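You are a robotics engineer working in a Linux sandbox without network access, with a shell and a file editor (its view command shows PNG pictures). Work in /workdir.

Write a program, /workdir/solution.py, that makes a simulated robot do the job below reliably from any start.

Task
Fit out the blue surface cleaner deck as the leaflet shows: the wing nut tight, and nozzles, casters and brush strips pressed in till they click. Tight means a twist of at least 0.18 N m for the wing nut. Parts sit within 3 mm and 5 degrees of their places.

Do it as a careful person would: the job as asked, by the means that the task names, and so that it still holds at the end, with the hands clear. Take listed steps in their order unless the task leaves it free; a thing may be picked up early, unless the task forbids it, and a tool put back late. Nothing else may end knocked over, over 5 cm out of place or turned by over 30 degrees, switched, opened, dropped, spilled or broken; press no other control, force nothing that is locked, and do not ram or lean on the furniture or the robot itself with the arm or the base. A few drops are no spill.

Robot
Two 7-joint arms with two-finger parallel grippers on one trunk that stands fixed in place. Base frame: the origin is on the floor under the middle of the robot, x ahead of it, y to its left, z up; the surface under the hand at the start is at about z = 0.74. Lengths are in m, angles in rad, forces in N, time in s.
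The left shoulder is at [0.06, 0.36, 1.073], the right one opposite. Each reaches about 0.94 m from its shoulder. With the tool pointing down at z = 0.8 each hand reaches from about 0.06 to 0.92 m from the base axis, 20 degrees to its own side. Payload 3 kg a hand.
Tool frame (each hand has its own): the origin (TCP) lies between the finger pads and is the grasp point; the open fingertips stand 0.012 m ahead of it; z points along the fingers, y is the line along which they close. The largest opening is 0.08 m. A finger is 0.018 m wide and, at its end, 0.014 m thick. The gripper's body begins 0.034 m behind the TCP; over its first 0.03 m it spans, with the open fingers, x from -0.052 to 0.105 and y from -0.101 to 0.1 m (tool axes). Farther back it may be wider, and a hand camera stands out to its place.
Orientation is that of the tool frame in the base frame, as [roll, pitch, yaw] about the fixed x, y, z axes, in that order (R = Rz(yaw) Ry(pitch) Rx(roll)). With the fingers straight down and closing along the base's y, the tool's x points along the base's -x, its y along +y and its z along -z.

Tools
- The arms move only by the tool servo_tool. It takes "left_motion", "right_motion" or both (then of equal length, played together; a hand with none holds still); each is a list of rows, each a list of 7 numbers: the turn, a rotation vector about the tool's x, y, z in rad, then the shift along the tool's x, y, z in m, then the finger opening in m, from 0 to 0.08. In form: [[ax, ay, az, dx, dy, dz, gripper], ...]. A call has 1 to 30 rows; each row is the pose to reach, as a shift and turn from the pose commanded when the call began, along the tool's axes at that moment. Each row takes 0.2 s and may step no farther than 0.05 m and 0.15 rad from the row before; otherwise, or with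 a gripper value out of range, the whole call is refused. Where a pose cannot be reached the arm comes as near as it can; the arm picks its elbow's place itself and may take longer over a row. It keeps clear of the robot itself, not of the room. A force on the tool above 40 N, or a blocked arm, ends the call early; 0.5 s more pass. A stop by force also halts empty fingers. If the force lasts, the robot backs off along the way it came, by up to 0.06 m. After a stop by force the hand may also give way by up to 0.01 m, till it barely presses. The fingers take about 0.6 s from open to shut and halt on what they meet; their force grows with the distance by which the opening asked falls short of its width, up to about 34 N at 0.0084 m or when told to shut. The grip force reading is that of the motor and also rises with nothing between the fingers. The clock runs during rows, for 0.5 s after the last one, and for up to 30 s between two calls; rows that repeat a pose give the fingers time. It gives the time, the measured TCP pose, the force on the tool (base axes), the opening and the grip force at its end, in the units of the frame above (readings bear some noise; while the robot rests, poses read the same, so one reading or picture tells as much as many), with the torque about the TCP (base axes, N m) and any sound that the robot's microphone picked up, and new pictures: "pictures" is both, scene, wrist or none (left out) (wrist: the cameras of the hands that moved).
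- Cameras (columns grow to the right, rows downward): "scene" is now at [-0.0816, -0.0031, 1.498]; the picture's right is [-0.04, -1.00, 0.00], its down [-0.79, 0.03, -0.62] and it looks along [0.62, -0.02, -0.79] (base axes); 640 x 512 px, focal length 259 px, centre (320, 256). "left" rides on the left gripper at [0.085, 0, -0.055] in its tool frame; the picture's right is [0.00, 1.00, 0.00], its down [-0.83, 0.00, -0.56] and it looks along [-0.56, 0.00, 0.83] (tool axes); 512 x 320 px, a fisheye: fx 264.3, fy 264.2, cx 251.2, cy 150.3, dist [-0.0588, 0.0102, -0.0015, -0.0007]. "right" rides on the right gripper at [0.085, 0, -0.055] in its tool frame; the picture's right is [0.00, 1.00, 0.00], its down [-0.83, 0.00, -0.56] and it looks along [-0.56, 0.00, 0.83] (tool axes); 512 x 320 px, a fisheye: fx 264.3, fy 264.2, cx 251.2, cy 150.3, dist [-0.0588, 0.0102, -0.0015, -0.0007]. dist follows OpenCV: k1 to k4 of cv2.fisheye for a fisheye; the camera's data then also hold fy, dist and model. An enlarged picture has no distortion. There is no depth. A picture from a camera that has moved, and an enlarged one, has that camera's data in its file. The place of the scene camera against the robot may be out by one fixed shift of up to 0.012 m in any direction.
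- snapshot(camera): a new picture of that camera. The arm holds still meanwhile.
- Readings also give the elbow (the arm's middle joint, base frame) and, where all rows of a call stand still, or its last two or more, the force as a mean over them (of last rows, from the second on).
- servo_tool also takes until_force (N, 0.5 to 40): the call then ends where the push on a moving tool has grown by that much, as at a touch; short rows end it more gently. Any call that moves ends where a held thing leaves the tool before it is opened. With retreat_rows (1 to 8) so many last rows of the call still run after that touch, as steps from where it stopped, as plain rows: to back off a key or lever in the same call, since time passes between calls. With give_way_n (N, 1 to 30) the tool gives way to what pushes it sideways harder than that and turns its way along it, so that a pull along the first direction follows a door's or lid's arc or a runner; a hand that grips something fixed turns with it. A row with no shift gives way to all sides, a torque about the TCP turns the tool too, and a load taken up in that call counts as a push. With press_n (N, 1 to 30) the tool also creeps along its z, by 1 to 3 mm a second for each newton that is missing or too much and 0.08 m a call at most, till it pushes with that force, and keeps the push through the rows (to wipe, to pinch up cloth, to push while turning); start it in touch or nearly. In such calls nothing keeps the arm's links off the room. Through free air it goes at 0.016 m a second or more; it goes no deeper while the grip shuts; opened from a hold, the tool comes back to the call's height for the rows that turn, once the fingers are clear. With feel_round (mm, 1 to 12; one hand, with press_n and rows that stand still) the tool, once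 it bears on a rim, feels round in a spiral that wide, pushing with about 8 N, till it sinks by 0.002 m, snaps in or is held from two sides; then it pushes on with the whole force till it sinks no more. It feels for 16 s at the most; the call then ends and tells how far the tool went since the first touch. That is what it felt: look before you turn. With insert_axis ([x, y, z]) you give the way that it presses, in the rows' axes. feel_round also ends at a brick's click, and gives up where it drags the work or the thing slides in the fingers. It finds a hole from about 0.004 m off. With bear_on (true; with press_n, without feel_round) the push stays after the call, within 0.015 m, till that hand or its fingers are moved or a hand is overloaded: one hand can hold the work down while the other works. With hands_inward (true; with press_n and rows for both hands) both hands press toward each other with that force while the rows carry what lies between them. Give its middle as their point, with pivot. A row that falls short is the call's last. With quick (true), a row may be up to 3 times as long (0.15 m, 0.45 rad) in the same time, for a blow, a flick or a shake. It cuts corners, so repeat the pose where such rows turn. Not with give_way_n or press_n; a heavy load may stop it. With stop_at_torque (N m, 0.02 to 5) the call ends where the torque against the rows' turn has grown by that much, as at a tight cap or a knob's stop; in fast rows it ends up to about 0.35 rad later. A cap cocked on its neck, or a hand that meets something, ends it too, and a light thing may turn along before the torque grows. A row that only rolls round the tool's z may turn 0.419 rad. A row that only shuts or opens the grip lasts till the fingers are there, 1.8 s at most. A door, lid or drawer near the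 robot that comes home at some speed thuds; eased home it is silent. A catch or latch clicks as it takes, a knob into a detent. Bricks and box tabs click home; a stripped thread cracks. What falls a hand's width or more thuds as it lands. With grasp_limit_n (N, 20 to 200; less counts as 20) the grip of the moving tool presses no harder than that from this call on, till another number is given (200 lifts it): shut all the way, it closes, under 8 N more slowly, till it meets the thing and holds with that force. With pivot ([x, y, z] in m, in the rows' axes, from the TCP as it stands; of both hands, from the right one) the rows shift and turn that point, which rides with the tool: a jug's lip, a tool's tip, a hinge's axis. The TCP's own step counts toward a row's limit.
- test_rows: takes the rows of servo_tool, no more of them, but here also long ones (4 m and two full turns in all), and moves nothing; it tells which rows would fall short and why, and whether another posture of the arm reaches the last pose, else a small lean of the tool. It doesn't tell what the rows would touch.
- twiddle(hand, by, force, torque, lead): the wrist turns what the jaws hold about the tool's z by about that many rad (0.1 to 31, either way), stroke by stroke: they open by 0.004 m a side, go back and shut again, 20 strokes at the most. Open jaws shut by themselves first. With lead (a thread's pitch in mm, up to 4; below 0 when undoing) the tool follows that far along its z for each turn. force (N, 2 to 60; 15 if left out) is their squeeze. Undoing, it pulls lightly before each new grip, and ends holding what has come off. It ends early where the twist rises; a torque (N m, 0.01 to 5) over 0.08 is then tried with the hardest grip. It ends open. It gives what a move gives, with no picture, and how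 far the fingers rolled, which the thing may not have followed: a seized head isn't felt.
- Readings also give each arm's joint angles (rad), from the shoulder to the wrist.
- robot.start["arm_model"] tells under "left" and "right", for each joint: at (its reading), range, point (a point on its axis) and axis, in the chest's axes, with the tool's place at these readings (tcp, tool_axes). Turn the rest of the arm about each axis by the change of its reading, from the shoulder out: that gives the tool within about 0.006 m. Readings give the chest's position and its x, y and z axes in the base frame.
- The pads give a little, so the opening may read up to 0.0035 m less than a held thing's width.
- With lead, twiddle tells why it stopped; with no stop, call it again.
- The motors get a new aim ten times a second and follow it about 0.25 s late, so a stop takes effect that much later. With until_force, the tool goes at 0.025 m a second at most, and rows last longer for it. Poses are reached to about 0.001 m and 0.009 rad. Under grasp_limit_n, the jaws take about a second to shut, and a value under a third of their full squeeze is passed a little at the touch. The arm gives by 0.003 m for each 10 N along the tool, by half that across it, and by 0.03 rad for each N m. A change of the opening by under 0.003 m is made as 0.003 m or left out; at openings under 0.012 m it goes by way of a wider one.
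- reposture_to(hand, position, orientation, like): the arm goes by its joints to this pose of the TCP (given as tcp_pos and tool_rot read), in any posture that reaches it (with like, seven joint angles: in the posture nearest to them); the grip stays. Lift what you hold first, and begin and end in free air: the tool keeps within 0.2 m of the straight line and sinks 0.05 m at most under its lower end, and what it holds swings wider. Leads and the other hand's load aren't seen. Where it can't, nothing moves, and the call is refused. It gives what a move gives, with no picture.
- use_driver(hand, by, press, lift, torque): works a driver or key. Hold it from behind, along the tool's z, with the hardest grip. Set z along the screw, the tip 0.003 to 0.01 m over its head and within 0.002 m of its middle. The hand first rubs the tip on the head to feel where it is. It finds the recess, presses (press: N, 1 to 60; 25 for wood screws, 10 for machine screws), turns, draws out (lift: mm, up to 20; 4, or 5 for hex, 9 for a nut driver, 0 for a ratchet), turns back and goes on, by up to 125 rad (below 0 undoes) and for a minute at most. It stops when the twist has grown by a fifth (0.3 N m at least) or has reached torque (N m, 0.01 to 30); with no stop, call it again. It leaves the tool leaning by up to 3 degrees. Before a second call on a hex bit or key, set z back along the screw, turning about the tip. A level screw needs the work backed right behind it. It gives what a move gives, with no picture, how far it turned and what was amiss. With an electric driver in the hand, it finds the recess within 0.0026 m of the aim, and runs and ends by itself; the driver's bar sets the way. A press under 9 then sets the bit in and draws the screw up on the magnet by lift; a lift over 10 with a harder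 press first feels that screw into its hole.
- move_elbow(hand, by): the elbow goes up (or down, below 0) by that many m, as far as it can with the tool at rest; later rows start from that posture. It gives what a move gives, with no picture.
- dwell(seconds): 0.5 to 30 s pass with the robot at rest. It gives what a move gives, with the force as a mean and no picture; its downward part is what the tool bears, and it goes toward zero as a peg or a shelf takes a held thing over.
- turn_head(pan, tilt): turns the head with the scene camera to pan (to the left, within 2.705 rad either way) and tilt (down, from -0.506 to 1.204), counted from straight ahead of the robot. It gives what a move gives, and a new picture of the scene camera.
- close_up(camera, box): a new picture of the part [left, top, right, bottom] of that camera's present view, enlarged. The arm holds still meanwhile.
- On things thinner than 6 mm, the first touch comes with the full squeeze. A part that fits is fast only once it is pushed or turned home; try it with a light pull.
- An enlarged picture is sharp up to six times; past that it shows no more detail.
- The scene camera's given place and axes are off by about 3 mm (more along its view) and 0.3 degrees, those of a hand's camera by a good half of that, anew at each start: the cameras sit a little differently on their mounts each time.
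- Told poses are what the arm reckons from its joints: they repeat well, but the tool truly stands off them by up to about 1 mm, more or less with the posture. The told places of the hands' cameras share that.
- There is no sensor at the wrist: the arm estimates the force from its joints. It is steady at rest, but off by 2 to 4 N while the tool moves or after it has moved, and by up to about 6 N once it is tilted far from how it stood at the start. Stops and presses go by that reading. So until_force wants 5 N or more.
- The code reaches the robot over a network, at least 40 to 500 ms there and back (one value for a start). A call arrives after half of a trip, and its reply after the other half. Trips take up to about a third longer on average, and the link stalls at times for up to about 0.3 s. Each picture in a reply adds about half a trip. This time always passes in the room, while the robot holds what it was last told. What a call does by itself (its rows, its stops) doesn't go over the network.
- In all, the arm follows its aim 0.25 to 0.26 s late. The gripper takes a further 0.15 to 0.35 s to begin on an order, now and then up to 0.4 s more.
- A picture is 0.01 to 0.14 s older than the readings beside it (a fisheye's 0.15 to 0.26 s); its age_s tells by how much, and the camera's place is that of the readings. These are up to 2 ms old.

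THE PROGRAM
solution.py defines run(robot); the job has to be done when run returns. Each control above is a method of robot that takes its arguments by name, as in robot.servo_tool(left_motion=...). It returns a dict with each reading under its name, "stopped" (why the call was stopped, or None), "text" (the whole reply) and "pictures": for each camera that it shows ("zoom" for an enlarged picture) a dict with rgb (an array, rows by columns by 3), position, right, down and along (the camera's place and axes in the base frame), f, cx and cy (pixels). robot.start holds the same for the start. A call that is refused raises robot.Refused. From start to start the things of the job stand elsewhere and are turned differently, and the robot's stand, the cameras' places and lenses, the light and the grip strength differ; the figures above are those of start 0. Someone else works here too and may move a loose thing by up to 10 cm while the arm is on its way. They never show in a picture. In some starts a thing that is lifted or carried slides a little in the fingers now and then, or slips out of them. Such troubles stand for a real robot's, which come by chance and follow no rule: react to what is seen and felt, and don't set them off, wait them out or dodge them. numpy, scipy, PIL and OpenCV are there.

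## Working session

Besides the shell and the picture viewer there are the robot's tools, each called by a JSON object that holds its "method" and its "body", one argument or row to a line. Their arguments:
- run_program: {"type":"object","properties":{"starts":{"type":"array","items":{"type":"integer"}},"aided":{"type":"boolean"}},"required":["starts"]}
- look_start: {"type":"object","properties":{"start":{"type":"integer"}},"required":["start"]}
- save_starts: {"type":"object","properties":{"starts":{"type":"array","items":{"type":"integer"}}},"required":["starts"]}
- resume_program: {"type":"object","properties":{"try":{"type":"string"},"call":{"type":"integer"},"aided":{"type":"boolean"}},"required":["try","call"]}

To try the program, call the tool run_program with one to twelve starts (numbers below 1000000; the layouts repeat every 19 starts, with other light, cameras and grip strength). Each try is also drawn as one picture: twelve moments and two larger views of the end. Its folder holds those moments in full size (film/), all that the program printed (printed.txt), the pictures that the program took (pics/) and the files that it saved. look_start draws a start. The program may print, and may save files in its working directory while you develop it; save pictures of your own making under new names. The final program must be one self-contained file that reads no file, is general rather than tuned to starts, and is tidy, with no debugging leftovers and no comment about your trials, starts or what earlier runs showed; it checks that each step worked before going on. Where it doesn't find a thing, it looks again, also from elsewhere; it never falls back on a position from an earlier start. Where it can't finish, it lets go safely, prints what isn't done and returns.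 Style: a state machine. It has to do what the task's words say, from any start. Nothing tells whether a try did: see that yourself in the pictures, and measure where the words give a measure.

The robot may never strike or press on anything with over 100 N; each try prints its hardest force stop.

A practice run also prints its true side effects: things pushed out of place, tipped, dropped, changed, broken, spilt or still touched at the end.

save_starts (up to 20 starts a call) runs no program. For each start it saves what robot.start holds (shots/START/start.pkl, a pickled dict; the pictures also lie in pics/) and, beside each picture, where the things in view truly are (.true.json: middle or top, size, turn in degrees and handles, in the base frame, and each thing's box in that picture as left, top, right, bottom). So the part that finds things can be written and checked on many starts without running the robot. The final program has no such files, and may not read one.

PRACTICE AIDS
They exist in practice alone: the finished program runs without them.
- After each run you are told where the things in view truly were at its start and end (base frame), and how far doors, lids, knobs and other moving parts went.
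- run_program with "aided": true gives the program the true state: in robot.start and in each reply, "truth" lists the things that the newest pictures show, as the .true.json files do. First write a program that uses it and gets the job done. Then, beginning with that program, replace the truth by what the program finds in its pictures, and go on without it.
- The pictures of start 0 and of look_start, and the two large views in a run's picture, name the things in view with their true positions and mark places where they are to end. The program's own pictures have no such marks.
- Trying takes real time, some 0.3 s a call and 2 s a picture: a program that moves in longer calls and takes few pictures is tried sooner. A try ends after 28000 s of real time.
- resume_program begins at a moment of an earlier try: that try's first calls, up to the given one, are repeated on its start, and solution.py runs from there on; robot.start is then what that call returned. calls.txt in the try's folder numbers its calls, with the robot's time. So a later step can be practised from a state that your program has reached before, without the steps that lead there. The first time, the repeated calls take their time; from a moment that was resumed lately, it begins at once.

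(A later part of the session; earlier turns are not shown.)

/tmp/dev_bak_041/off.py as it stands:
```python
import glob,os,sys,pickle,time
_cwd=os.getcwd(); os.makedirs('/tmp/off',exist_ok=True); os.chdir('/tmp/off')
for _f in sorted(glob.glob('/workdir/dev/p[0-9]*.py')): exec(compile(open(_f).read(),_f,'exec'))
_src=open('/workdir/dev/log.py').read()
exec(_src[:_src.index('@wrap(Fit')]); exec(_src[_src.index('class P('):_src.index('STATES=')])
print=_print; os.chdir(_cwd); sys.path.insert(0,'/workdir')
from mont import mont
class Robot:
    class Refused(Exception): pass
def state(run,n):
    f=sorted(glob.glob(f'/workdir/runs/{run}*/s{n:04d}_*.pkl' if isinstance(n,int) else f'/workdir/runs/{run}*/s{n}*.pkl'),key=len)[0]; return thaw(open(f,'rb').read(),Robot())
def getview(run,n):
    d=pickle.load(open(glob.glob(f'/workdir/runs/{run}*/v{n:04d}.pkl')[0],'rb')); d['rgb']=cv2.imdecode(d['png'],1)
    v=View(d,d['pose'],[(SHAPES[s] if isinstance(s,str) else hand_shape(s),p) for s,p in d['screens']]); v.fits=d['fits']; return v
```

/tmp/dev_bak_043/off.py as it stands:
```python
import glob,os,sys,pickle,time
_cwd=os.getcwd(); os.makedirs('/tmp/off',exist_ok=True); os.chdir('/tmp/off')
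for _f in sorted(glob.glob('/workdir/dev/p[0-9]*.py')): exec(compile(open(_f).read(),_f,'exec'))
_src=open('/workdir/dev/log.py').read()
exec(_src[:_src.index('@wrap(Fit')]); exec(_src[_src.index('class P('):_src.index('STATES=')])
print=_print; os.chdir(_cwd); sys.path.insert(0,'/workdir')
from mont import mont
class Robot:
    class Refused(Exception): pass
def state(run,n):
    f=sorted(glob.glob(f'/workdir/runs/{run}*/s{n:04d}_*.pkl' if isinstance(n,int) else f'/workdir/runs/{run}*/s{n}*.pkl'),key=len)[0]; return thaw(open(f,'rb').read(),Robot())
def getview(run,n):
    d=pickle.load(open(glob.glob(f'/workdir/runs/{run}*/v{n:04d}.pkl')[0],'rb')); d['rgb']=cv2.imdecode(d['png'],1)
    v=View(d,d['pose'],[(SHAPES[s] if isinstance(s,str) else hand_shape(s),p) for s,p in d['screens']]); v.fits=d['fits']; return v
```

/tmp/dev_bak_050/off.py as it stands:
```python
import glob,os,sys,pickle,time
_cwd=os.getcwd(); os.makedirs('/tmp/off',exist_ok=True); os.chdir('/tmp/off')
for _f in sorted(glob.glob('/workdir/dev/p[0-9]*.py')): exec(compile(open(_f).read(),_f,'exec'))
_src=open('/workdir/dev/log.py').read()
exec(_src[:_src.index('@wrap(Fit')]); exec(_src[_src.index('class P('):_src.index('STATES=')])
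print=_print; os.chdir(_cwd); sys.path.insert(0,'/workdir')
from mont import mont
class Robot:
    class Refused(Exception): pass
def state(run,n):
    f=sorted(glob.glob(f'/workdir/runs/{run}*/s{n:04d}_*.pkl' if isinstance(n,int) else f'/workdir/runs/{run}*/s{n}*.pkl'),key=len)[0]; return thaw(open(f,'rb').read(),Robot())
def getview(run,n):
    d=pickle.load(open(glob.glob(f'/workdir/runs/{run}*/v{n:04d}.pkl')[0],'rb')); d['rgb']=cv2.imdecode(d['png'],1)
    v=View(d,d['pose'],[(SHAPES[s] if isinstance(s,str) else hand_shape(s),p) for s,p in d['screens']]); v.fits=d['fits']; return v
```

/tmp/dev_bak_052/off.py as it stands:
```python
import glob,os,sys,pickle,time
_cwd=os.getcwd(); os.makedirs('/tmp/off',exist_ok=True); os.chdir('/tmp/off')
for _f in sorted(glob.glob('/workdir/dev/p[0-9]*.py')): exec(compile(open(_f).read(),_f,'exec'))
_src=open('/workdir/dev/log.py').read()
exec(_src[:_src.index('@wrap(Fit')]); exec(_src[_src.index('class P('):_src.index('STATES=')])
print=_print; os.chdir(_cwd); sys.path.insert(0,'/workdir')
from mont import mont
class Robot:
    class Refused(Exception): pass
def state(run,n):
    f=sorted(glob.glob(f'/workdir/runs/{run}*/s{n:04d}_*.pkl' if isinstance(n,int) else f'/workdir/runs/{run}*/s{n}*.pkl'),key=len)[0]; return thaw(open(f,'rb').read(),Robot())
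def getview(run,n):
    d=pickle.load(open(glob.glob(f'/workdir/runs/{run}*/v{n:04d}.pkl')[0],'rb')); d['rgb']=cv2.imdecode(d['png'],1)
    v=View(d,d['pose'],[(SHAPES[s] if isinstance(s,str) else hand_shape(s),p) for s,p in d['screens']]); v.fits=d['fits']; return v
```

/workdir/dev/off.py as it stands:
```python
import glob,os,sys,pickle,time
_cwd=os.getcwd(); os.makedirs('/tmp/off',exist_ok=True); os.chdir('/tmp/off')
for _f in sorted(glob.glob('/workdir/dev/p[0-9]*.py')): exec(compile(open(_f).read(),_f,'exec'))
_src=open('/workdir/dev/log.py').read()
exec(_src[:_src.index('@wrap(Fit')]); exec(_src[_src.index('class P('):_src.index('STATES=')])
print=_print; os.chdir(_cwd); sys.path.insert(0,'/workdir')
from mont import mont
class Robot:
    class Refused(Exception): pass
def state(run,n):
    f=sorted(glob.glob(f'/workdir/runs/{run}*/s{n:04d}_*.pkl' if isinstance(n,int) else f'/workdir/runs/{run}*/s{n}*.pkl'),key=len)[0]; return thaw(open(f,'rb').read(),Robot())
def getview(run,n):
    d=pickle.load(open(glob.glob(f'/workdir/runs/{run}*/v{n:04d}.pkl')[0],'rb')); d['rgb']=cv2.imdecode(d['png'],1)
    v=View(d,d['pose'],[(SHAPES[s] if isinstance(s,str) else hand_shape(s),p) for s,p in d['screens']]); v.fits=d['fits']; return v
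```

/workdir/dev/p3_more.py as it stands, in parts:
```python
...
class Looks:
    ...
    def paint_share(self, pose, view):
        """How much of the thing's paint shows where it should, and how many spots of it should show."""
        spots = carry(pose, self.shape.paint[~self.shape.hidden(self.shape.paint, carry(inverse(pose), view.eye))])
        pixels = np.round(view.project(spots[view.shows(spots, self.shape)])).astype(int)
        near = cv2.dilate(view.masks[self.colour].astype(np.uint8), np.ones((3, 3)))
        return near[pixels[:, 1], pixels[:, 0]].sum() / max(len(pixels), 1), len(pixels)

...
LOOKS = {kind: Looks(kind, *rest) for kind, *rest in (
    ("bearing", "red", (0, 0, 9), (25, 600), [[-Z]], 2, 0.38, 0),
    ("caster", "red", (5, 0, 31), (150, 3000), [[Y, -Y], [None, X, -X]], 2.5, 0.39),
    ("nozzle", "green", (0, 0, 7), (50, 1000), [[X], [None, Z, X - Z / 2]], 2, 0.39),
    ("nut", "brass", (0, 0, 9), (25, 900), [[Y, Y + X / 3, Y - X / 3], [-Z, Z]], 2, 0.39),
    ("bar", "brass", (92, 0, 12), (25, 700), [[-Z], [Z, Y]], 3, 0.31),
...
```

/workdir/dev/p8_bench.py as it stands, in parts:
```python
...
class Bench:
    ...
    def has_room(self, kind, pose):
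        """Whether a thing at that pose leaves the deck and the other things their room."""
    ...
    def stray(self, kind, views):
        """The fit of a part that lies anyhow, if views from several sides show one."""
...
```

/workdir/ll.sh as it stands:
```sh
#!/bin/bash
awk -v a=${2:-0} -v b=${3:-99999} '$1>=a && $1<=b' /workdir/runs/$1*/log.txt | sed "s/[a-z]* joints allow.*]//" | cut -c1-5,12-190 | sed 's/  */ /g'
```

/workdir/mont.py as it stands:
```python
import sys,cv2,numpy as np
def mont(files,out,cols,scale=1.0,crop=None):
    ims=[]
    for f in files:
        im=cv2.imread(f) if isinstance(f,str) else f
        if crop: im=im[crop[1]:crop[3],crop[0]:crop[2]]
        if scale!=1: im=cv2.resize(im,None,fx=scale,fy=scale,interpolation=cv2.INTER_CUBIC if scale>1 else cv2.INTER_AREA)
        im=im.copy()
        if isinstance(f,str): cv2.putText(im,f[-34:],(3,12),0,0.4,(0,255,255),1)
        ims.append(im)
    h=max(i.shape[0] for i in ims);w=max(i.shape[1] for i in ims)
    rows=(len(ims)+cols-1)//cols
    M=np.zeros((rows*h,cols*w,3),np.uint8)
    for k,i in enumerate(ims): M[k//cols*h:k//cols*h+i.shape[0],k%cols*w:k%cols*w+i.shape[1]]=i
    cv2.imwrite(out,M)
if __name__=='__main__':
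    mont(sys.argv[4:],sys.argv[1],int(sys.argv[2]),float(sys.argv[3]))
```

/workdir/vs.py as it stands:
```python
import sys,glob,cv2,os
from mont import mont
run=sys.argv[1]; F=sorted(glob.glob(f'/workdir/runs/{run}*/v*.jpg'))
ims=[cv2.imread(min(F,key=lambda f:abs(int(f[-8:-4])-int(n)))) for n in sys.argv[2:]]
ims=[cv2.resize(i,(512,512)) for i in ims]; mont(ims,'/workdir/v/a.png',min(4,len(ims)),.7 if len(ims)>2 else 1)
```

{"method": "run_program", "body": {
  "starts": [36,37,39,45]
}}

```text
start 36: the program ran to its end; ended at 685 s after 339 calls; force stops 0; side effects: none; picture: runs/055_start36/film.png
truly, at the start (base frame, m): spray bar middle [0.59, -0.475, 0.749], turned 140.0 degrees; wing nut middle [0.371, -0.302, 0.747], turned 88.0 degrees; cleaner nozzle middle [0.365, -0.388, 0.75], turned -91.0 degrees; cleaner nozzle middle [0.447, -0.241, 0.75], turned 142.0 degrees; stem caster middle [0.333, -0.048, 0.753], turned -106.0 degrees; stem caster middle [0.694, -0.163, 0.753], turned -3.0 degrees; stem caster middle [0.337, -0.142, 0.753], turned 162.0 degrees; stem caster middle [0.747, -0.343, 0.753], turned 129.0 degrees; brush strip middle [0.527, 0.13, 0.758], turned -8.0 degrees; brush strip middle [0.55, 0.382, 0.758], turned 169.0 degrees; brush strip middle [0.387, 0.203, 0.758], turned -93.0 degrees; brush strip middle [0.63, 0.229, 0.758], turned 173.0 degrees; parts block middle [0.545, -0.325, 0.751], turned -90.0 degrees; cleaner deck middle [0.515, -0.07, 0.79], turned -90.0 degrees; new piston middle [0.48, 0.465, 0.772], turned -90.0 degrees; piston collar middle [0.48, 0.465, 0.747], turned -90.0 degrees
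truly, at the end (base frame, m): ball bearing middle [0.597, 0.155, 0.744], turned -158.0 degrees; spray bar middle [0.59, -0.475, 0.749], turned 140.0 degrees; wing nut middle [0.371, -0.302, 0.747], turned 88.0 degrees; cleaner nozzle middle [0.365, -0.388, 0.75], turned -91.0 degrees; cleaner nozzle middle [0.712, -0.262, 0.75], turned 81.0 degrees; stem caster middle [0.333, -0.048, 0.753], turned -106.0 degrees; stem caster middle [0.694, -0.163, 0.753], turned -3.0 degrees; stem caster middle [0.337, -0.142, 0.753], turned 162.0 degrees; stem caster middle [0.747, -0.343, 0.753], turned 129.0 degrees; brush strip middle [0.534, 0.17, 0.761], turned 25.0 degrees; brush strip middle [0.55, 0.382, 0.758], turned 169.0 degrees; brush strip middle [0.387, 0.203, 0.758], turned -93.0 degrees; brush strip middle [0.634, 0.244, 0.758], turned 169.0 degrees; pressure knob middle [0.54, 0.63, 0.825], turned -90.0 degrees; scrap tray middle [0.51, 0.83, 0.753], turned -90.0 degrees; new piston middle [0.48, 0.465, 0.772], turned -90.0 degrees
DROP bearing [0.04 0.2 ]
route: the bearing has slipped out of the right hand
pick: the bearing lies otherwise than it seemed
pick: the fingers did not get hold of the bearing
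pick: the fingers did not get hold of the bearing
pick: the bearing lies otherwise than it seemed
pick: the fingers did not get hold of the bearing
pick: the fingers did not get hold of the bearing
pick: the bearing lies otherwise than it seemed
pick: the fingers did not get hold of the bearing
pick: the bearing lies otherwise than it seemed
pick: the fingers did not get hold of the bearing
pick: the fingers did not get hold of the bearing
pick: the fingers did not get hold of the bearing
pick: the fingers did not get hold of the bearing
pick: the fingers did not get hold of the bearing
not done: bearing, bar, nut, nozzle, nozzle, caster, caster, caster, caster, strip, strip, strip, strip

start 37: the program ran to its end; ended at 2604 s after 1165 calls; force stops 0; side effects: sc caster1 was dropped, not set down; sc bar was dropped, not set down; sc caster2 was dropped, not set down; picture: runs/055_start37/film.png
truly, at the start (base frame, m): ball bearing middle [0.298, -0.003, 0.744], turned -107.0 degrees; spray bar middle [0.555, -0.465, 0.749], turned -83.0 degrees; wing nut middle [0.298, -0.314, 0.747], turned 174.0 degrees; cleaner nozzle middle [0.286, -0.245, 0.75], turned 0.0 degrees; cleaner nozzle middle [0.314, -0.185, 0.75], turned -167.0 degrees; stem caster middle [0.707, -0.344, 0.753], turned -31.0 degrees; stem caster middle [0.383, -0.231, 0.776], turned 28.0 degrees; stem caster middle [0.449, -0.362, 0.753], turned 92.0 degrees; stem caster middle [0.703, -0.253, 0.753], turned -20.0 degrees; brush strip middle [0.449, 0.17, 0.758], turned 6.0 degrees; brush strip middle [0.417, 0.244, 0.758], turned 2.0 degrees; brush strip middle [0.555, 0.33, 0.758], turned -2.0 degrees; brush strip middle [0.458, 0.42, 0.758], turned -7.0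 degrees; new piston middle [0.43, 0.515, 0.772], turned -90.0 degrees; piston collar middle [0.43, 0.515, 0.747], turned -90.0 degrees; cleaner deck middle [0.465, -0.02, 0.79], turned -90.0 degrees
truly, at the end (base frame, m): ball bearing middle [0.465, -0.02, 0.796], turned -103.0 degrees; spray bar middle [0.465, -0.02, 0.81], turned -90.0 degrees; wing nut middle [0.464, -0.02, 0.827], turned 87.0 degrees; cleaner nozzle middle [0.464, 0.072, 0.82], turned 131.0 degrees; cleaner nozzle middle [0.465, -0.112, 0.82], turned 170.0 degrees; stem caster middle [0.582, 0.093, 0.82], turned -90.0 degrees; stem caster middle [0.582, -0.142, 0.82], turned -90.0 degrees; stem caster middle [0.347, -0.142, 0.82], turned -90.0 degrees; stem caster middle [0.347, 0.093, 0.82], turned -89.0 degrees; brush strip middle [0.354, -0.02, 0.827], turned 91.0 degrees; brush strip middle [0.464, -0.131, 0.827], turned -180.0 degrees; brush strip middle [0.575, -0.02, 0.827], turned -90.0 degrees; brush strip middle [0.464, 0.091, 0.827], turned 0.0 degrees; pressure knob middle [0.49, 0.68, 0.825], turned -90.0 degrees; new piston middle [0.43, 0.515, 0.772], turned -90.0 degrees; piston collar middle [0.43, 0.515, 0.747], turned -90.0 degrees
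DROP bearing [-0.05  0.05]
route: the bearing has slipped out of the right hand
bearing fitted
DROP bar [-0.03 -0.04]
route: the bar has slipped out of the right hand
pick: the bar is not where it was
bar fitted
DROP nut [-0.03  0.01]
route: the nut has slipped out of the left hand
nut fitted
DROP nozzle [0.09 0.05]
route: the nozzle has slipped out of the left hand
nozzle fitted
DROP nozzle [0.13 0.04]
route: the nozzle has slipped out of the left hand
nozzle fitted
DROP caster [0.06 0.02]
route: the caster has slipped out of the left hand
caster fitted
caster fitted
pick: the right hand did not get where it was sent
DROP caster [-0.07  0.05]
route: the caster has slipped out of the right hand
caster fitted
caster fitted
DROP strip [-0.06 -0.02]
route: the strip has slipped out of the left hand
pick: the fingers did not get hold of the strip
pick: the fingers did not get hold of the strip
strip fitted
pick: the left arm finds no clear way
strip fitted
pick: the left arm finds no clear way
DROP strip [ 0.06 -0.2 ]
route: the strip has slipped out of the left hand
strip fitted
seat: the left hand did not get where it was sent
strip fitted
all parts are fitted

start 39: the program ran to its end; ended at 1010 s after 351 calls; force stops 5, the hardest at 42 N; side effects: none; picture: runs/055_start39/film.png
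truly, at the start (base frame, m): ball bearing middle [0.356, -0.334, 0.744], turned -69.0 degrees; spray bar middle [0.552, -0.438, 0.749], turned -160.0 degrees; wing nut middle [0.323, -0.456, 0.747], turned 77.0 degrees; cleaner nozzle middle [0.415, -0.423, 0.75], turned -177.0 degrees; cleaner nozzle middle [0.291, -0.289, 0.75], turned -30.0 degrees; stem caster middle [0.671, -0.199, 0.753], turned -35.0 degrees; stem caster middle [0.732, -0.295, 0.753], turned 112.0 degrees; stem caster middle [0.382, -0.19, 0.753], turned 91.0 degrees; stem caster middle [0.27, -0.182, 0.753], turned 23.0 degrees; brush strip middle [0.398, 0.414, 0.758], turned 1.0 degrees; brush strip middle [0.469, 0.21, 0.758], turned 176.0 degrees; brush strip middle [0.46, 0.288, 0.758], turned 0.0 degrees; brush strip middle [0.46, 0.338, 0.758], turned 0.0 degrees; cleaner deck middle [0.465, -0.02, 0.79], turned -90.0 degrees; leaflet middle [0.749, 0.079, 0.873], turned -99.0 degrees; parts block middle [0.495, -0.275, 0.751], turned -90.0 degrees
truly, at the end (base frame, m): ball bearing middle [0.464, -0.015, 0.801], turned -159.0 degrees; spray bar middle [0.506, 0.003, 0.818], turned -12.0 degrees; wing nut middle [0.323, -0.456, 0.747], turned 77.0 degrees; cleaner nozzle middle [0.415, -0.423, 0.75], turned -177.0 degrees; cleaner nozzle middle [0.291, -0.289, 0.75], turned -30.0 degrees; stem caster middle [0.671, -0.199, 0.753], turned -35.0 degrees; stem caster middle [0.732, -0.295, 0.753], turned 112.0 degrees; stem caster middle [0.382, -0.19, 0.753], turned 91.0 degrees; stem caster middle [0.27, -0.182, 0.753], turned 23.0 degrees; brush strip middle [0.398, 0.414, 0.758], turned 1.0 degrees; brush strip middle [0.475, 0.251, 0.758], turned 172.0 degrees; brush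 strip middle [0.459, 0.288, 0.758], turned -2.0 degrees; brush strip middle [0.46, 0.338, 0.758], turned 0.0 degrees; pressure knob middle [0.49, 0.68, 0.825], turned -90.0 degrees; new piston middle [0.43, 0.515, 0.772], turned -90.0 degrees; piston collar middle [0.43, 0.515, 0.747], turned -90.0 degrees
DROP bearing [ 0.03 -0.08]
route: the bearing has slipped out of the right hand
bearing fitted
pick: the bar has slipped out of the right hand
DROP bar [0.05 0.01]
route: the bar has slipped out of the right hand
lift_deck: the fingers did not get hold of the deck
lower_deck: the left hand did not get where it was sent
lower_deck: the deck does not show where it was let go
lower_deck: the deck does not show where it was let go
lower_deck: the deck does not show where it was let go
lower_deck: the deck does not show where it was let go
lower_deck: the left hand did not get where it was sent
lower_deck: the left hand did not get where it was sent
lower_deck: the left hand did not get where it was sent
lower_deck: the left hand did not get where it was sent
lower_deck: the left hand did not get where it was sent
lower_deck: the left hand did not get where it was sent
lower_deck: the left hand did not get where it was sent
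lower_deck: the left hand did not get where it was sent
lower_deck: the left hand did not get where it was sent
lower_deck: the left hand did not get where it was sent
the left hand did not get where it was sent
not done: bar, nut, nozzle, nozzle, caster, caster, caster, caster, strip, strip, strip, strip

start 45: the program ran to its end; ended at 3209 s after 1222 calls; force stops 2, the hardest at 46 N; side effects: sc bar was dropped, not set down; sc caster2 was dropped, not set down; sc caster0 was dropped, not set down; picture: runs/055_start45/film.png
truly, at the start (base frame, m): ball bearing middle [0.581, -0.378, 0.744], turned -90.0 degrees; spray bar middle [0.402, -0.455, 0.749], turned -157.0 degrees; wing nut middle [0.304, -0.188, 0.747], turned 30.0 degrees; cleaner nozzle middle [0.635, -0.291, 0.75], turned 117.0 degrees; cleaner nozzle middle [0.299, -0.252, 0.75], turned -172.0 degrees; stem caster middle [0.337, -0.323, 0.753], turned -86.0 degrees; stem caster middle [0.391, -0.204, 0.753], turned -63.0 degrees; stem caster middle [0.651, -0.084, 0.753], turned 89.0 degrees; stem caster middle [0.653, -0.223, 0.753], turned -66.0 degrees; brush strip middle [0.368, 0.175, 0.758], turned -12.0 degrees; brush strip middle [0.47, 0.438, 0.758], turned -11.0 degrees; brush strip middle [0.355, 0.26, 0.758], turned -2.0 degrees; brush strip middle [0.435, 0.351, 0.758], turned -7.0 degrees; parts block middle [0.495, -0.275, 0.751], turned -90.0 degrees; cleaner deck middle [0.465, -0.02, 0.79], turned -90.0 degrees; leaflet middle [0.817, 0.025, 0.873], turned -87.0 degrees
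truly, at the end (base frame, m): ball bearing middle [0.465, -0.02, 0.796], turned -177.0 degrees; spray bar middle [0.465, -0.02, 0.81], turned -90.0 degrees; wing nut middle [0.464, -0.02, 0.827], turned -65.0 degrees; cleaner nozzle middle [0.464, 0.072, 0.82], turned 60.0 degrees; cleaner nozzle middle [0.465, -0.112, 0.82], turned -101.0 degrees; stem caster middle [0.581, 0.093, 0.82], turned -94.0 degrees; stem caster middle [0.347, 0.093, 0.82], turned -90.0 degrees; stem caster middle [0.347, -0.142, 0.82], turned -90.0 degrees; stem caster middle [0.582, -0.142, 0.82], turned -89.0 degrees; brush strip middle [0.354, -0.02, 0.827], turned 90.0 degrees; brush strip middle [0.464, -0.131, 0.827], turned 179.0 degrees; brush strip middle [0.575, -0.02, 0.827], turned -90.0 degrees; brush strip middle [0.464, 0.091, 0.827], turned 0.0 degrees; pressure knob middle [0.49, 0.68, 0.825], turned -90.0 degrees; new piston middle [0.43, 0.515, 0.772], turned -90.0 degrees; piston collar middle [0.43, 0.515, 0.747], turned -90.0 degrees
DROP bearing [-0.01  0.03]
route: the bearing has slipped out of the right hand
bearing fitted
DROP bar [-0.04  0.02]
route: the bar has slipped out of the right hand
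bar fitted
pick: the nut lies otherwise than it seemed
DROP nut [-0.05  0.22]
route: the nut has slipped out of the right hand
nut fitted
DROP nozzle [-0.09 -0.05]
route: the nozzle has slipped out of the right hand
nozzle fitted
DROP nozzle [0.09 0.01]
route: the nozzle has slipped out of the left hand
nozzle fitted
DROP caster [-0.11  0.02]
route: the caster has slipped out of the right hand
caster fitted
caster fitted
DROP caster [0.06 0.08]
route: the caster has slipped out of the right hand
caster fitted
caster fitted
DROP strip [-0.06  0.05]
route: the strip has slipped out of the right hand
strip fitted
strip fitted
pick: the left arm finds no clear way
DROP strip [0.09 0.05]
route: the strip has slipped out of the left hand
hand_over: the strip has slid in the fingers
strip fitted
seat: the left hand did not get where it was sent
seat: the left hand did not get where it was sent
seat: the strip did not go home
strip fitted
all parts are fitted
```

```bash
cd /workdir; grep -n "DROP" runs/055_start36/log.txt | head -1; ./ll.sh 055_start36 90 170 | grep -v "servo\|repos\|aim\|== choose\|== recover\|== search" | cut -c1-150 | head -60
```

```text
229: 159   491 ## DROP bearing [0.04 0.2 ]
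 94 - bearing [ 0.822 -0.264 0.745]
 100 + bearing [ 0.822 -0.263 0.744] yaw -0 z [-0. 0. 1.]
 100 view 99 bearing 0.73/0.92/1.00 leaflet 0.38/0.62/0.32 [ 0.822 -0.263 0.745]
 100 view 100 bearing 0.75/0.75/1.00 [ 0.822 -0.263 0.744]
 100 == uncover
 100 == pick nozzle right tilt 15 cost 0.2 at [0.437, -0.232, 0.755] spot [0.0, 0.0, -7.0] w 9 aside
 103 view 103 nozzle 0.79/0.84/1.00 [ 0.447 -0.24 0.75 ]
 106 - nozzle [ 0.447 -0.24 0.751]
 107 == lay_down
 114 - nozzle [ 0.712 -0.263 0.751]
 121 + nozzle [ 0.712 -0.262 0.751] yaw -13 z [-1. -0. 0.]
 121 view 120 leaflet 0.23/0.65/0.20 [0.85 0.033 0.873]
 121 view 121 nozzle 0.84/0.84/1.00 [ 0.712 -0.262 0.751]
 121 == uncover
 121 == lower_deck
 128 view 128 deck 0.61/0.61/0.60 [ 0.513 -0.07 0.851]
 136 == check_deck
 141 view 141 
 143 view 143 
 149 view 149 deck 0.60/0.60/1.00 [ 0.515 -0.071 0.806]
 149 == next_step
 149 == pick bearing right tilt 0 cost 0.3 at [0.822, -0.263, 0.753] spot [0.0, 0.0, 5.0] w 32 
 152 view 152 bearing 0.91/0.91/1.00 [ 0.822 -0.264 0.745]
 155 - bearing [ 0.822 -0.264 0.745]
 159 ## DROP bearing [0.04 0.2 ]
 161 ## route: the bearing has slipped out of the right hand
 161 - bearing [0.557 0.129 0.972]
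 166 view 166 
 168 view 168 
 170 view 170 bearing 0.72/0.72/1.00 [0.596 0.153 0.748]
```

```bash
cd /workdir; ./ll.sh 055_start36 170 235 | grep -v "repos\|aim\|== choose\|== recover\|== search" | cut -c1-170 | sed 's/ Tz.* w / w /; s/j7 [-0-9.]*//' | head -64; python vs.py 055_start36 176 179 190 200 212 226 260 330
```

```text
 170 view 170 bearing 0.72/0.72/1.00 [0.596 0.153 0.748]
 172 servo l dt 1.2 [0.6355, 0.2336, 0.9325] F [0.7, 0.4, 0.1] w 0.0794  
 173 view 173 
 174 servo l dt 2.0 [0.5504, 0.1523, 0.947] F [2.4, -0.1, -1.0] w 0.0794  
 175 view 175 
 176 servo l dt 2.7 [0.617, 0.1018, 0.945] F [0.1, 0.7, 0.4] w 0.0794  
 177 + bearing [0.598 0.155 0.745] yaw 48 z [ 0. -0. 1.]
 177 view 177 bearing 0.82/0.82/1.00 [0.598 0.155 0.745]
 177 == pick bearing left tilt 0 cost 0.0 at [0.598, 0.155, 0.754] spot [0.0, 0.0, 5.0] w 32 
 178 servo l dt 17.8 [0.6165, 0.101, 0.9799] F [0.6, 1.3, -0.7] w 0.0794  
 182 servo l dt 1.8 [0.5971, 0.1561, 0.8138] F [1.4, 2.3, -0.8] w 0.0794  
 183 view 183 bearing 0.95/0.95/1.00 [0.596 0.155 0.745]
 183 ## pick: the bearing lies otherwise than it seemed
 183 == pick bearing left tilt 1 cost 0.0 at [0.596, 0.155, 0.754] spot [0.0, 0.0, 5.0] w 32 
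 184 servo l dt 5.2 [0.5966, 0.155, 0.8136] F [0.6, 0.0, 0.4] w 0.0794  
 185 view 185 bearing 0.95/0.95/1.00 [0.597 0.154 0.745]
 186 servo l dt 1.8 [0.5965, 0.1547, 0.7759] F [0.6, 0.1, -0.7] w 0.0475  
 187 servo l {'until_force': 10} dt 1.7 [0.5975, 0.1545, 0.7611] F [0.8, 0.9, 1.2] w 0.0475  stopped in row 2 (left hand): the force on the tool changed 
 188 servo l dt 0.7 [0.5974, 0.1545, 0.7613] F [0.7, 0.8, 2.8] w 0.0475  
 189 servo l dt 1.6 [0.5976, 0.155, 0.8208] F [2.2, -0.3, -1.1] w 0.0475  
 189 - bearing [0.597 0.154 0.745]
 189 ## pick: the fingers did not get hold of the bearing
 190 servo l dt 2.1 [0.597, 0.1544, 0.9803] F [1.8, 0.1, -0.1] w 0.0475  
 192 servo l dt 1.0 [0.5767, 0.1212, 0.9751] F [2.1, 1.0, 0.9] w 0.0475  
 193 servo l dt 1.1 [0.5767, 0.1211, 0.9751] F [1.1, 1.4, 0.6] w 0.0794  
 195 + bearing [0.596 0.154 0.744] yaw 1 z [-0. 0. 1.]
 195 view 194 leaflet 0.60/1.00/0.30 [0.851 0.028 0.873]
 195 view 195 bearing 0.76/0.76/1.00 caster 0.20/0.27/1.00 [0.596 0.154 0.745]
 195 == pick bearing left tilt 0 cost 0.0 at [0.596, 0.154, 0.753] spot [0.0, 0.0, 5.0] w 32 
 197 servo l dt 1.7 [0.5961, 0.1547, 0.8138] F [0.0, 0.7, -1.1] w 0.0794  
 198 view 198 bearing 0.88/0.88/1.00 [0.597 0.154 0.745]
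 199 servo l dt 1.8 [0.5967, 0.1547, 0.7756] F [0.3, -0.5, 0.9] w 0.0475  
 200 servo l {'until_force': 10} dt 1.7 [0.5973, 0.1545, 0.7598] F [-0.4, -0.4, 0.7] w 0.0475  stopped in row 2 (left hand): the force on the tool change
 201 servo l dt 0.8 [0.5972, 0.1545, 0.7599] F [-0.5, -0.4, 0.4] w 0.0475  
 202 servo l dt 1.6 [0.5974, 0.1542, 0.8196] F [1.7, 1.4, -0.6] w 0.0475  
 202 - bearing [0.596 0.154 0.745]
 202 ## pick: the fingers did not get hold of the bearing
 203 servo l dt 2.3 [0.597, 0.1541, 0.98] F [-1.1, 0.4, -0.7] w 0.0475  
 205 servo l dt 1.0 [0.5758, 0.1215, 0.975] F [0.0, 2.2, 1.1] w 0.0475  
 206 servo l dt 1.2 [0.5758, 0.1213, 0.9749] F [-1.1, 1.0, 1.3] w 0.0794  
 208 + bearing [0.596 0.154 0.744] yaw 7 z [-0. 0. 1.]
 208 view 207 leaflet 0.60/1.00/0.30 [0.85 0.028 0.873]
 208 view 208 bearing 0.75/0.75/1.00 caster 0.22/0.32/1.00 [0.596 0.154 0.744]
 208 == pick bearing left tilt 0 cost 0.0 at [0.596, 0.154, 0.753] spot [0.0, 0.0, 5.0] w 32 
 209 servo l dt 6.7 [0.5759, 0.1212, 0.9803] F [1.0, -0.2, 1.0] w 0.0794  
 211 servo l dt 1.7 [0.5959, 0.1545, 0.8133] F [2.6, 0.6, 1.0] w 0.0794  
 212 view 212 bearing 0.90/0.90/1.00 [0.597 0.154 0.745]
 212 ## pick: the bearing lies otherwise than it seemed
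 212 == pick bearing left tilt 1 cost 0.0 at [0.597, 0.154, 0.754] spot [0.0, 0.0, 5.0] w 32 
 213 servo l dt 5.1 [0.5967, 0.1554, 0.8133] F [-1.2, 1.7, 0.3] w 0.0794  
 214 view 214 bearing 0.91/0.91/1.00 [0.597 0.154 0.745]
 215 servo l dt 1.8 [0.5969, 0.1549, 0.7756] F [0.8, 0.3, 1.5] w 0.0475  
 216 servo l {'until_force': 10} dt 1.8 [0.597, 0.1535, 0.7596] F [2.2, 0.4, 0.3] w 0.0475  stopped in row 2 (left hand): the force on the tool changed b
 217 servo l dt 0.8 [0.5969, 0.1536, 0.7596] F [2.2, 0.3, -0.5] w 0.0475  
 218 servo l dt 1.5 [0.5976, 0.155, 0.8193] F [-0.5, 0.4, 0.0] w 0.0475  
 218 - bearing [0.597 0.154 0.745]
 218 ## pick: the fingers did not get hold of the bearing
 219 servo l dt 2.3 [0.5977, 0.1548, 0.9802] F [-0.1, -0.8, -1.6] w 0.0475  
 221 servo l dt 1.0 [0.5955, 0.1143, 0.9748] F [1.7, -0.7, 0.1] w 0.0475  
 222 servo l dt 1.2 [0.5956, 0.1143, 0.9748] F [0.4, -0.6, 2.2] w 0.0794  
 224 + bearing [0.596 0.153 0.744] yaw 1 z [-0. 0. 1.]
 224 view 223 leaflet 0.34/1.00/0.17 [0.851 0.028 0.873]
 224 view 224 bearing 0.79/0.79/1.00 caster 0.20/0.28/1.00 [0.596 0.153 0.744]
 224 == pick bearing right tilt 0 cost 0.3 at [0.596, 0.153, 0.753] spot [0.0, 0.0, 5.0] w 32 
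```

View /workdir/v/a.png

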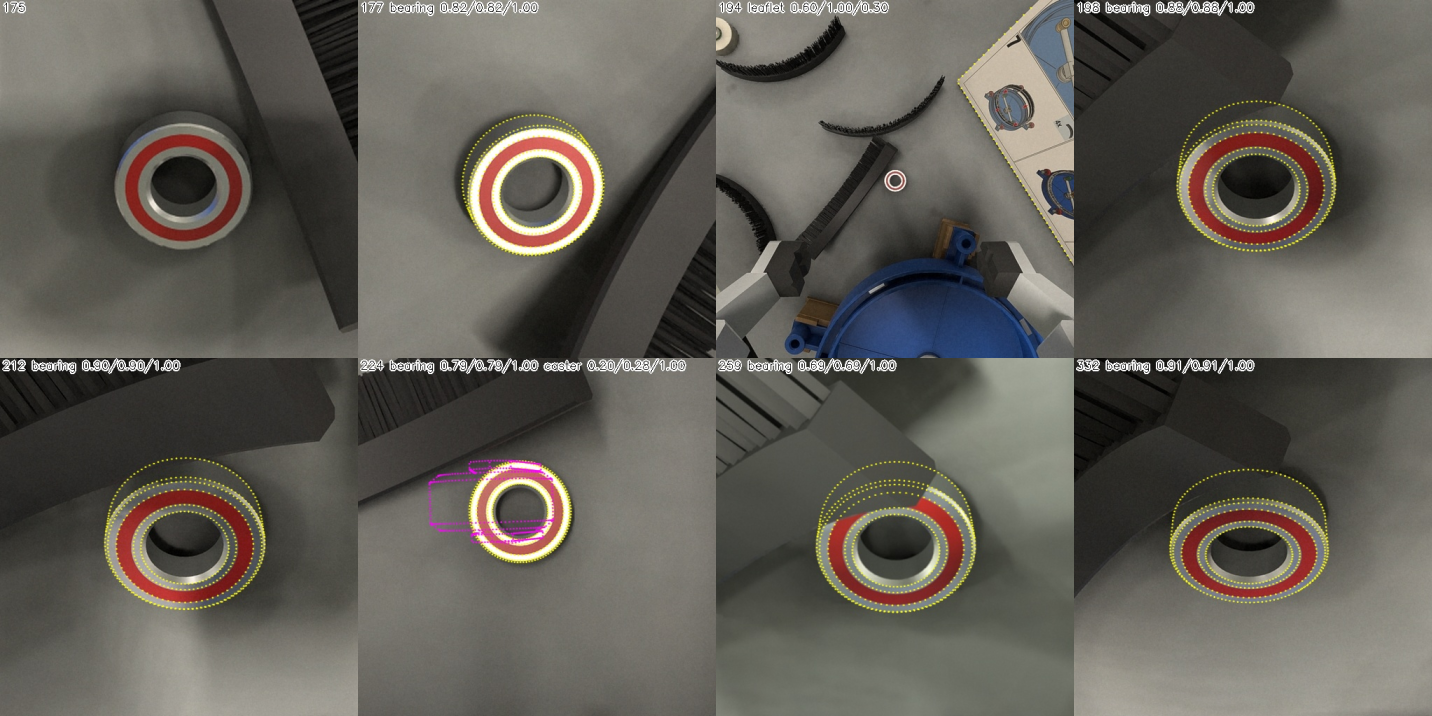

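```bash
cd /workdir; n=$(grep "DROP bar" runs/055_start39/log.txt | awk '{print $1}'); echo $n; ./ll.sh 055_start39 $((n+14)) $((n+62)) | grep -v "repos\|aim\|== choose\|== recover\|== search" | cut -c1-170 | sed 's/ Tz.* w / w /; s/j7 [-0-9.]*//' | head -64; python vs.py 055_start39 $((n+9)) $((n+11)) $((n+14)) $((n+17)) $((n+20)) $((n+35)) $((n+45)) $((n+70))
```

```text
129
 143 view 143 bar 0.39/0.63/1.00 [ 0.511 -0.012 0.817]
 144 servo l dt 10.0 [0.5499, 0.0689, 1.0005] F [-0.9, 1.4, 0.1] w 0.0799  
 145 view 145 
 146 servo l dt 3.2 [0.4603, -0.0337, 1.012] F [2.9, -0.9, -0.1] w 0.0799  
 147 view 147 
 148 servo l dt 3.5 [0.5453, -0.0751, 1.0062] F [1.0, -1.3, 0.0] w 0.0799  
 149 view 149 bar 0.36/0.63/0.99 [ 0.512 -0.012 0.816]
 150 servo l dt 9.8 [0.5505, -0.012, 0.9739] F [-0.7, 0.3, 0.7] w 0.0799  
 153 view 151 bar 0.41/0.60/0.78 leaflet 0.28/0.77/0.24 [ 0.51 -0.012 0.795]
 153 view 152 nut 0.30/0.43/1.00 [0.42 0.001 0.796]
 153 view 153 bar 0.42/0.55/0.83 [ 0.511 -0.01 0.799]
 154 servo l dt 8.5 [0.5504, -0.0122, 0.98] F [0.0, 0.5, -0.6] w 0.0799  
 157 servo l dt 2.0 [0.2988, 0.68, 1.0804] F [0.5, -1.0, -0.1] w 0.0799  
 159 servo r dt 1.3 [0.3691, -0.3014, 1.0731] F [-0.6, -0.5, -2.8] w 0.0799  
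 160 view 160 leaflet 0.00/0.00/0.00 [0.748 0.079 0.873]
 162 servo r dt 1.4 [0.6552, -0.2859, 1.0734] F [-0.4, -2.3, -2.2] w 0.0799  
 163 view 163 leaflet 0.33/0.66/0.25 stand 0.26/0.29/0.68 [0.747 0.082 0.873]
 165 servo r dt 1.3 [0.3008, -0.6794, 1.0799] F [0.2, 0.7, -3.2] w 0.0799  
 167 servo l dt 1.2 [0.3238, 0.0676, 1.0639] F [0.9, -0.6, -0.2] w 0.0799  
 170 view 168 leaflet 0.36/1.00/0.18 bar 0.35/0.44/0.73 [0.751 0.079 0.873]
 170 view 169 nut 0.24/0.35/0.93 [ 0.439 -0.009 0.793]
 170 view 170 bar 0.47/0.54/0.78 [ 0.518 -0.019 0.795]
 172 servo l dt 1.3 [0.5129, 0.3005, 1.0634] F [1.7, -1.0, -0.4] w 0.0799  
 173 + stand [0.431 0.513 0.78 ] yaw 0 z [-0. 0. 1.]
 173 view 173 stand 0.96/0.96/1.00 leaflet 0.52/0.97/0.27 [0.431 0.513 0.78 ]
 175 servo l dt 1.2 [0.5639, -0.0015, 1.0637] F [1.2, -2.7, 0.2] w 0.0799  
 178 + nut [ 0.601 -0.041 0.747] yaw 122 z [ 0. -1. 0.]
 180 + nut [ 0.416 -0.004 0.796] yaw 154 z [ 0. 0. -1.]
 180 view 176 leaflet 0.57/0.96/0.32 bar 0.43/0.49/0.84 [0.748 0.077 0.873]
 180 view 177 nut 0.40/0.40/0.51 [ 0.601 -0.041 0.748]
 180 view 178 bar 0.30/0.35/0.43 [0.584 0.051 0.749]
 180 view 179 nut 0.41/0.46/0.79 [ 0.416 -0.004 0.796]
 180 view 180 bar 0.45/0.50/0.79 [ 0.505 -0.016 0.795]
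 183 servo l dt 1.2 [0.3, 0.6798, 1.0806] F [0.2, -1.2, 1.1] w 0.0799  
 185 servo r dt 1.3 [0.4955, -0.4014, 1.0729] F [-0.7, -0.5, -2.1] w 0.0799  
 187 view 186 leaflet 0.01/0.59/0.01 [0.748 0.081 0.873]
 187 view 187 nut 0.67/0.76/1.00 [ 0.323 -0.455 0.747]
 189 servo r dt 1.3 [0.3008, -0.6799, 1.0795] F [1.5, 0.9, -1.7] w 0.0799  
```

View /workdir/v/a.png

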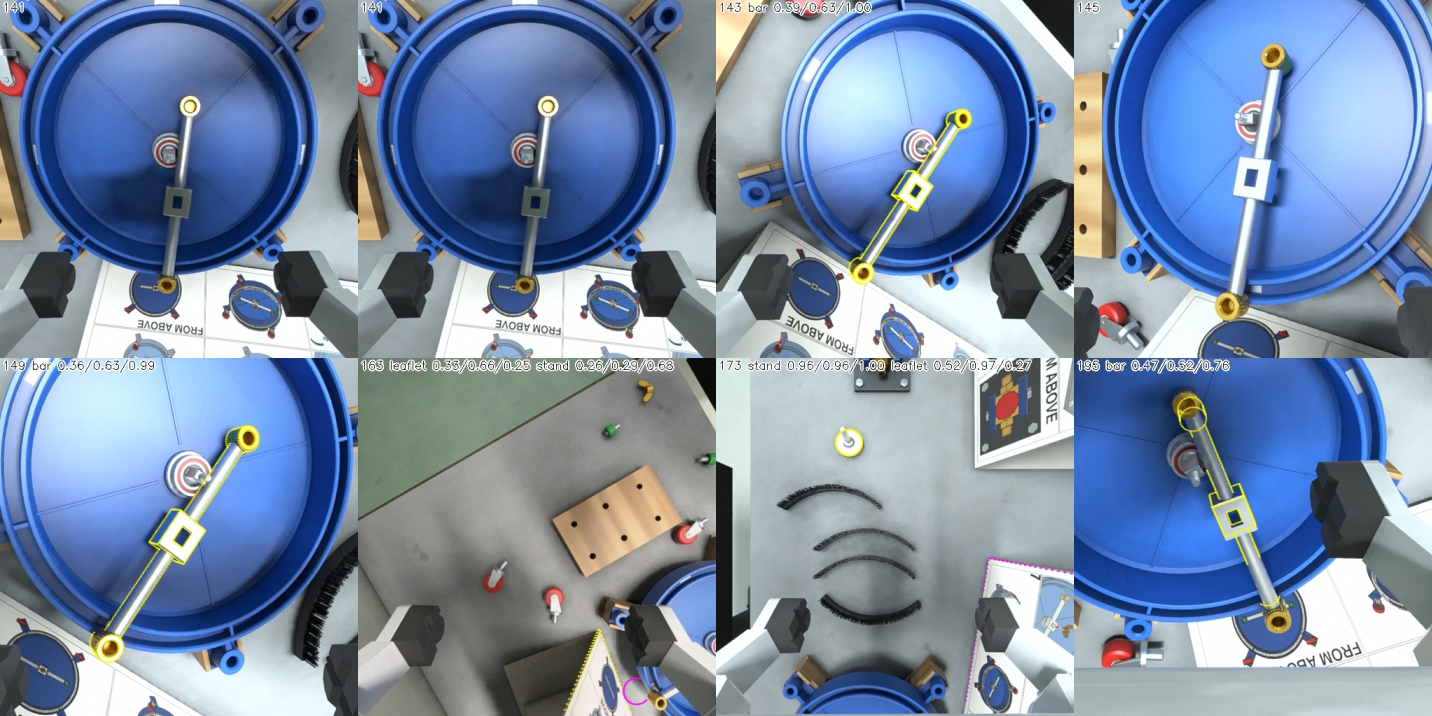

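```bash
cd /workdir; ./ll.sh 055_start39 190 300 | grep -v "repos\|aim\|== choose\|== recover\|== search\|leaflet\|view [0-9]* $\|w 0.0799" | cut -c1-190 | sed 's/ Tz.* w / w /; s/j7 [-0-9.]*//' | head -50; cat > /tmp/g.py <<'E'
exec(open('/workdir/dev/off.py').read())
j=state('055_start39',sorted(glob.glob('/workdir/runs/055_start39/s013*_search*'))[0].split('/s')[-1][:-4]); b=j.bench
for ns in ((139,141,143),(145,147,149)):
    try: V=[getview('055_start39',n) for n in ns]
    except Exception as e: print(e); continue
    p=dict(V[-1].fits)['bar']; print(b.has_room('bar',p),[LOOKS['bar'].paint_share(p,v) for v in V]); f=b.stray('bar',V); print(f and (f.merit,f.score))
E
ls runs/055_start39/v01[34]*.pkl | tr '\n' ' ' | sed 's/runs.055_start39.//g'; python /tmp/g.py
```

```text
 195 + bar [ 0.526 -0.015 0.795] yaw 172 z [-0. -0. 1.]
 195 view 194 nut 0.41/0.48/1.00 [ 0.429 -0.001 0.796]
 195 view 195 bar 0.47/0.52/0.76 [ 0.526 -0.015 0.795]
 195 == lift_deck
 197 servo l dt 1.9 [0.4634, -0.0196, 0.8361] F [1.7, -1.7, 1.3] w 0.0143  
 198 servo l {'until_force': 10} dt 1.7 [0.464, -0.0204, 0.8277] F [0.0, -0.3, -0.4] w 0.0143  stopped in row 1 (left hand): the force on the tool changed by as 
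 199 servo l dt 1.1 [0.4641, -0.0193, 0.8285] F [1.3, -0.9, 0.1] w 0.0143  
 200 servo l dt 1.8 [0.4639, -0.0192, 0.8881] F [0.4, -2.4, 1.0] w 0.0143  
 200 ## lift_deck: the fingers did not get hold of the deck
 200 == check_deck
 201 servo l dt 2.2 [0.4638, -0.0192, 0.9799] F [0.4, 0.3, 1.1] w 0.0143  
 203 servo l dt 1.3 [0.4437, 0.0376, 1.0659] F [2.1, -2.1, 0.0] w 0.0143  
 214 view 214 deck 0.64/0.64/1.00 [ 0.466 -0.021 0.806]
 214 == next_step
 214 == lift_deck
 220 servo l dt 1.9 [0.4653, -0.0192, 0.8362] F [1.2, -1.0, 0.4] w 0.015  
 221 servo l {'until_force': 10} dt 2.0 [0.4637, -0.0194, 0.814] F [1.6, 1.1, 2.1] w 0.015  
 222 servo l dt 1.3 [0.4641, -0.0193, 0.8143] F [3.2, 1.5, 1.5] w 0.0082  
 222 - deck [ 0.464 -0.019 0.805]
 223 servo l {'until_force': 35} dt 2.8 [0.4632, -0.0198, 0.859] F [0.6, 0.3, -17.7] w 0.0051  
 224 servo l dt 6.9 [0.4647, 0.213, 0.8591] F [1.5, -0.8, -16.2] w 0.0051  
 225 servo l dt 1.3 [0.4627, 0.2202, 0.8588] F [1.5, 0.1, -17.2] w 0.0051  
 225 == uncover
 225 == lower_deck
 226 servo l dt 16.3 [0.4628, -0.0192, 0.8588] F [-0.1, 0.5, -16.3] w 0.0051  
 227 servo l dt 1.0 [0.4645, -0.0194, 0.8601] F [-0.6, 0.5, -17.4] w 0.0051  
 230 view 230 deck 0.35/0.35/0.62 [0.465 0.011 0.81 ]
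 233 servo l dt 2.3 [0.465, -0.0205, 0.845] F [-6.8, 5.3, 17.1] w 0.0051  
 234 servo l dt 1.4 [0.4668, -0.0214, 0.8426] F [0.4, -1.6, -16.4] w 0.0051  stopped in row 3 (left hand): the force on the tool passed its limit at 42 N (the 
 234 ## lower_deck: the left hand did not get where it was sent
 234 == uncover
 234 == lower_deck
 235 servo l dt 16.4 [0.4639, -0.0197, 0.8593] F [0.6, -0.9, -15.4] w 0.0051  
 238 view 238 deck 0.30/0.30/0.63 [ 0.464 -0.048 0.853]
 238 ## lower_deck: the deck does not show where it was let go
 238 == uncover
 238 == lower_deck
 241 servo l dt 1.2 [0.464, -0.0192, 0.8595] F [0.6, -1.2, -16.1] w 0.0051  
 244 view 244 deck 0.30/0.30/0.65 [ 0.464 -0.048 0.852]
 244 ## lower_deck: the deck does not show where it was let go
 244 == uncover
 244 == lower_deck
 247 servo l dt 1.4 [0.464, -0.0192, 0.8596] F [0.8, -0.6, -17.0] w 0.0051  
 250 view 250 deck 0.30/0.30/0.63 [ 0.464 -0.049 0.854]
 250 ## lower_deck: the deck does not show where it was let go
 250 == uncover
 250 == lower_deck
 253 servo l dt 1.3 [0.4642, -0.0192, 0.8595] F [0.7, -2.6, -15.8] w 0.0051  
 256 view 256 deck 0.29/0.29/0.64 [ 0.464 -0.048 0.853]
 256 ## lower_deck: the deck does not show where it was let go
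v0134.pkl v0141.pkl v0143.pkl v0145.pkl v0147.pkl v0149.pkl list index out of range
True [(np.float64(0.3333333333333333), 33), (np.float64(0.17647058823529413), 34), (np.float64(0.05714285714285714), 35)]
(np.float64(0.30925707582037676), np.float64(0.5430524247680412))
```

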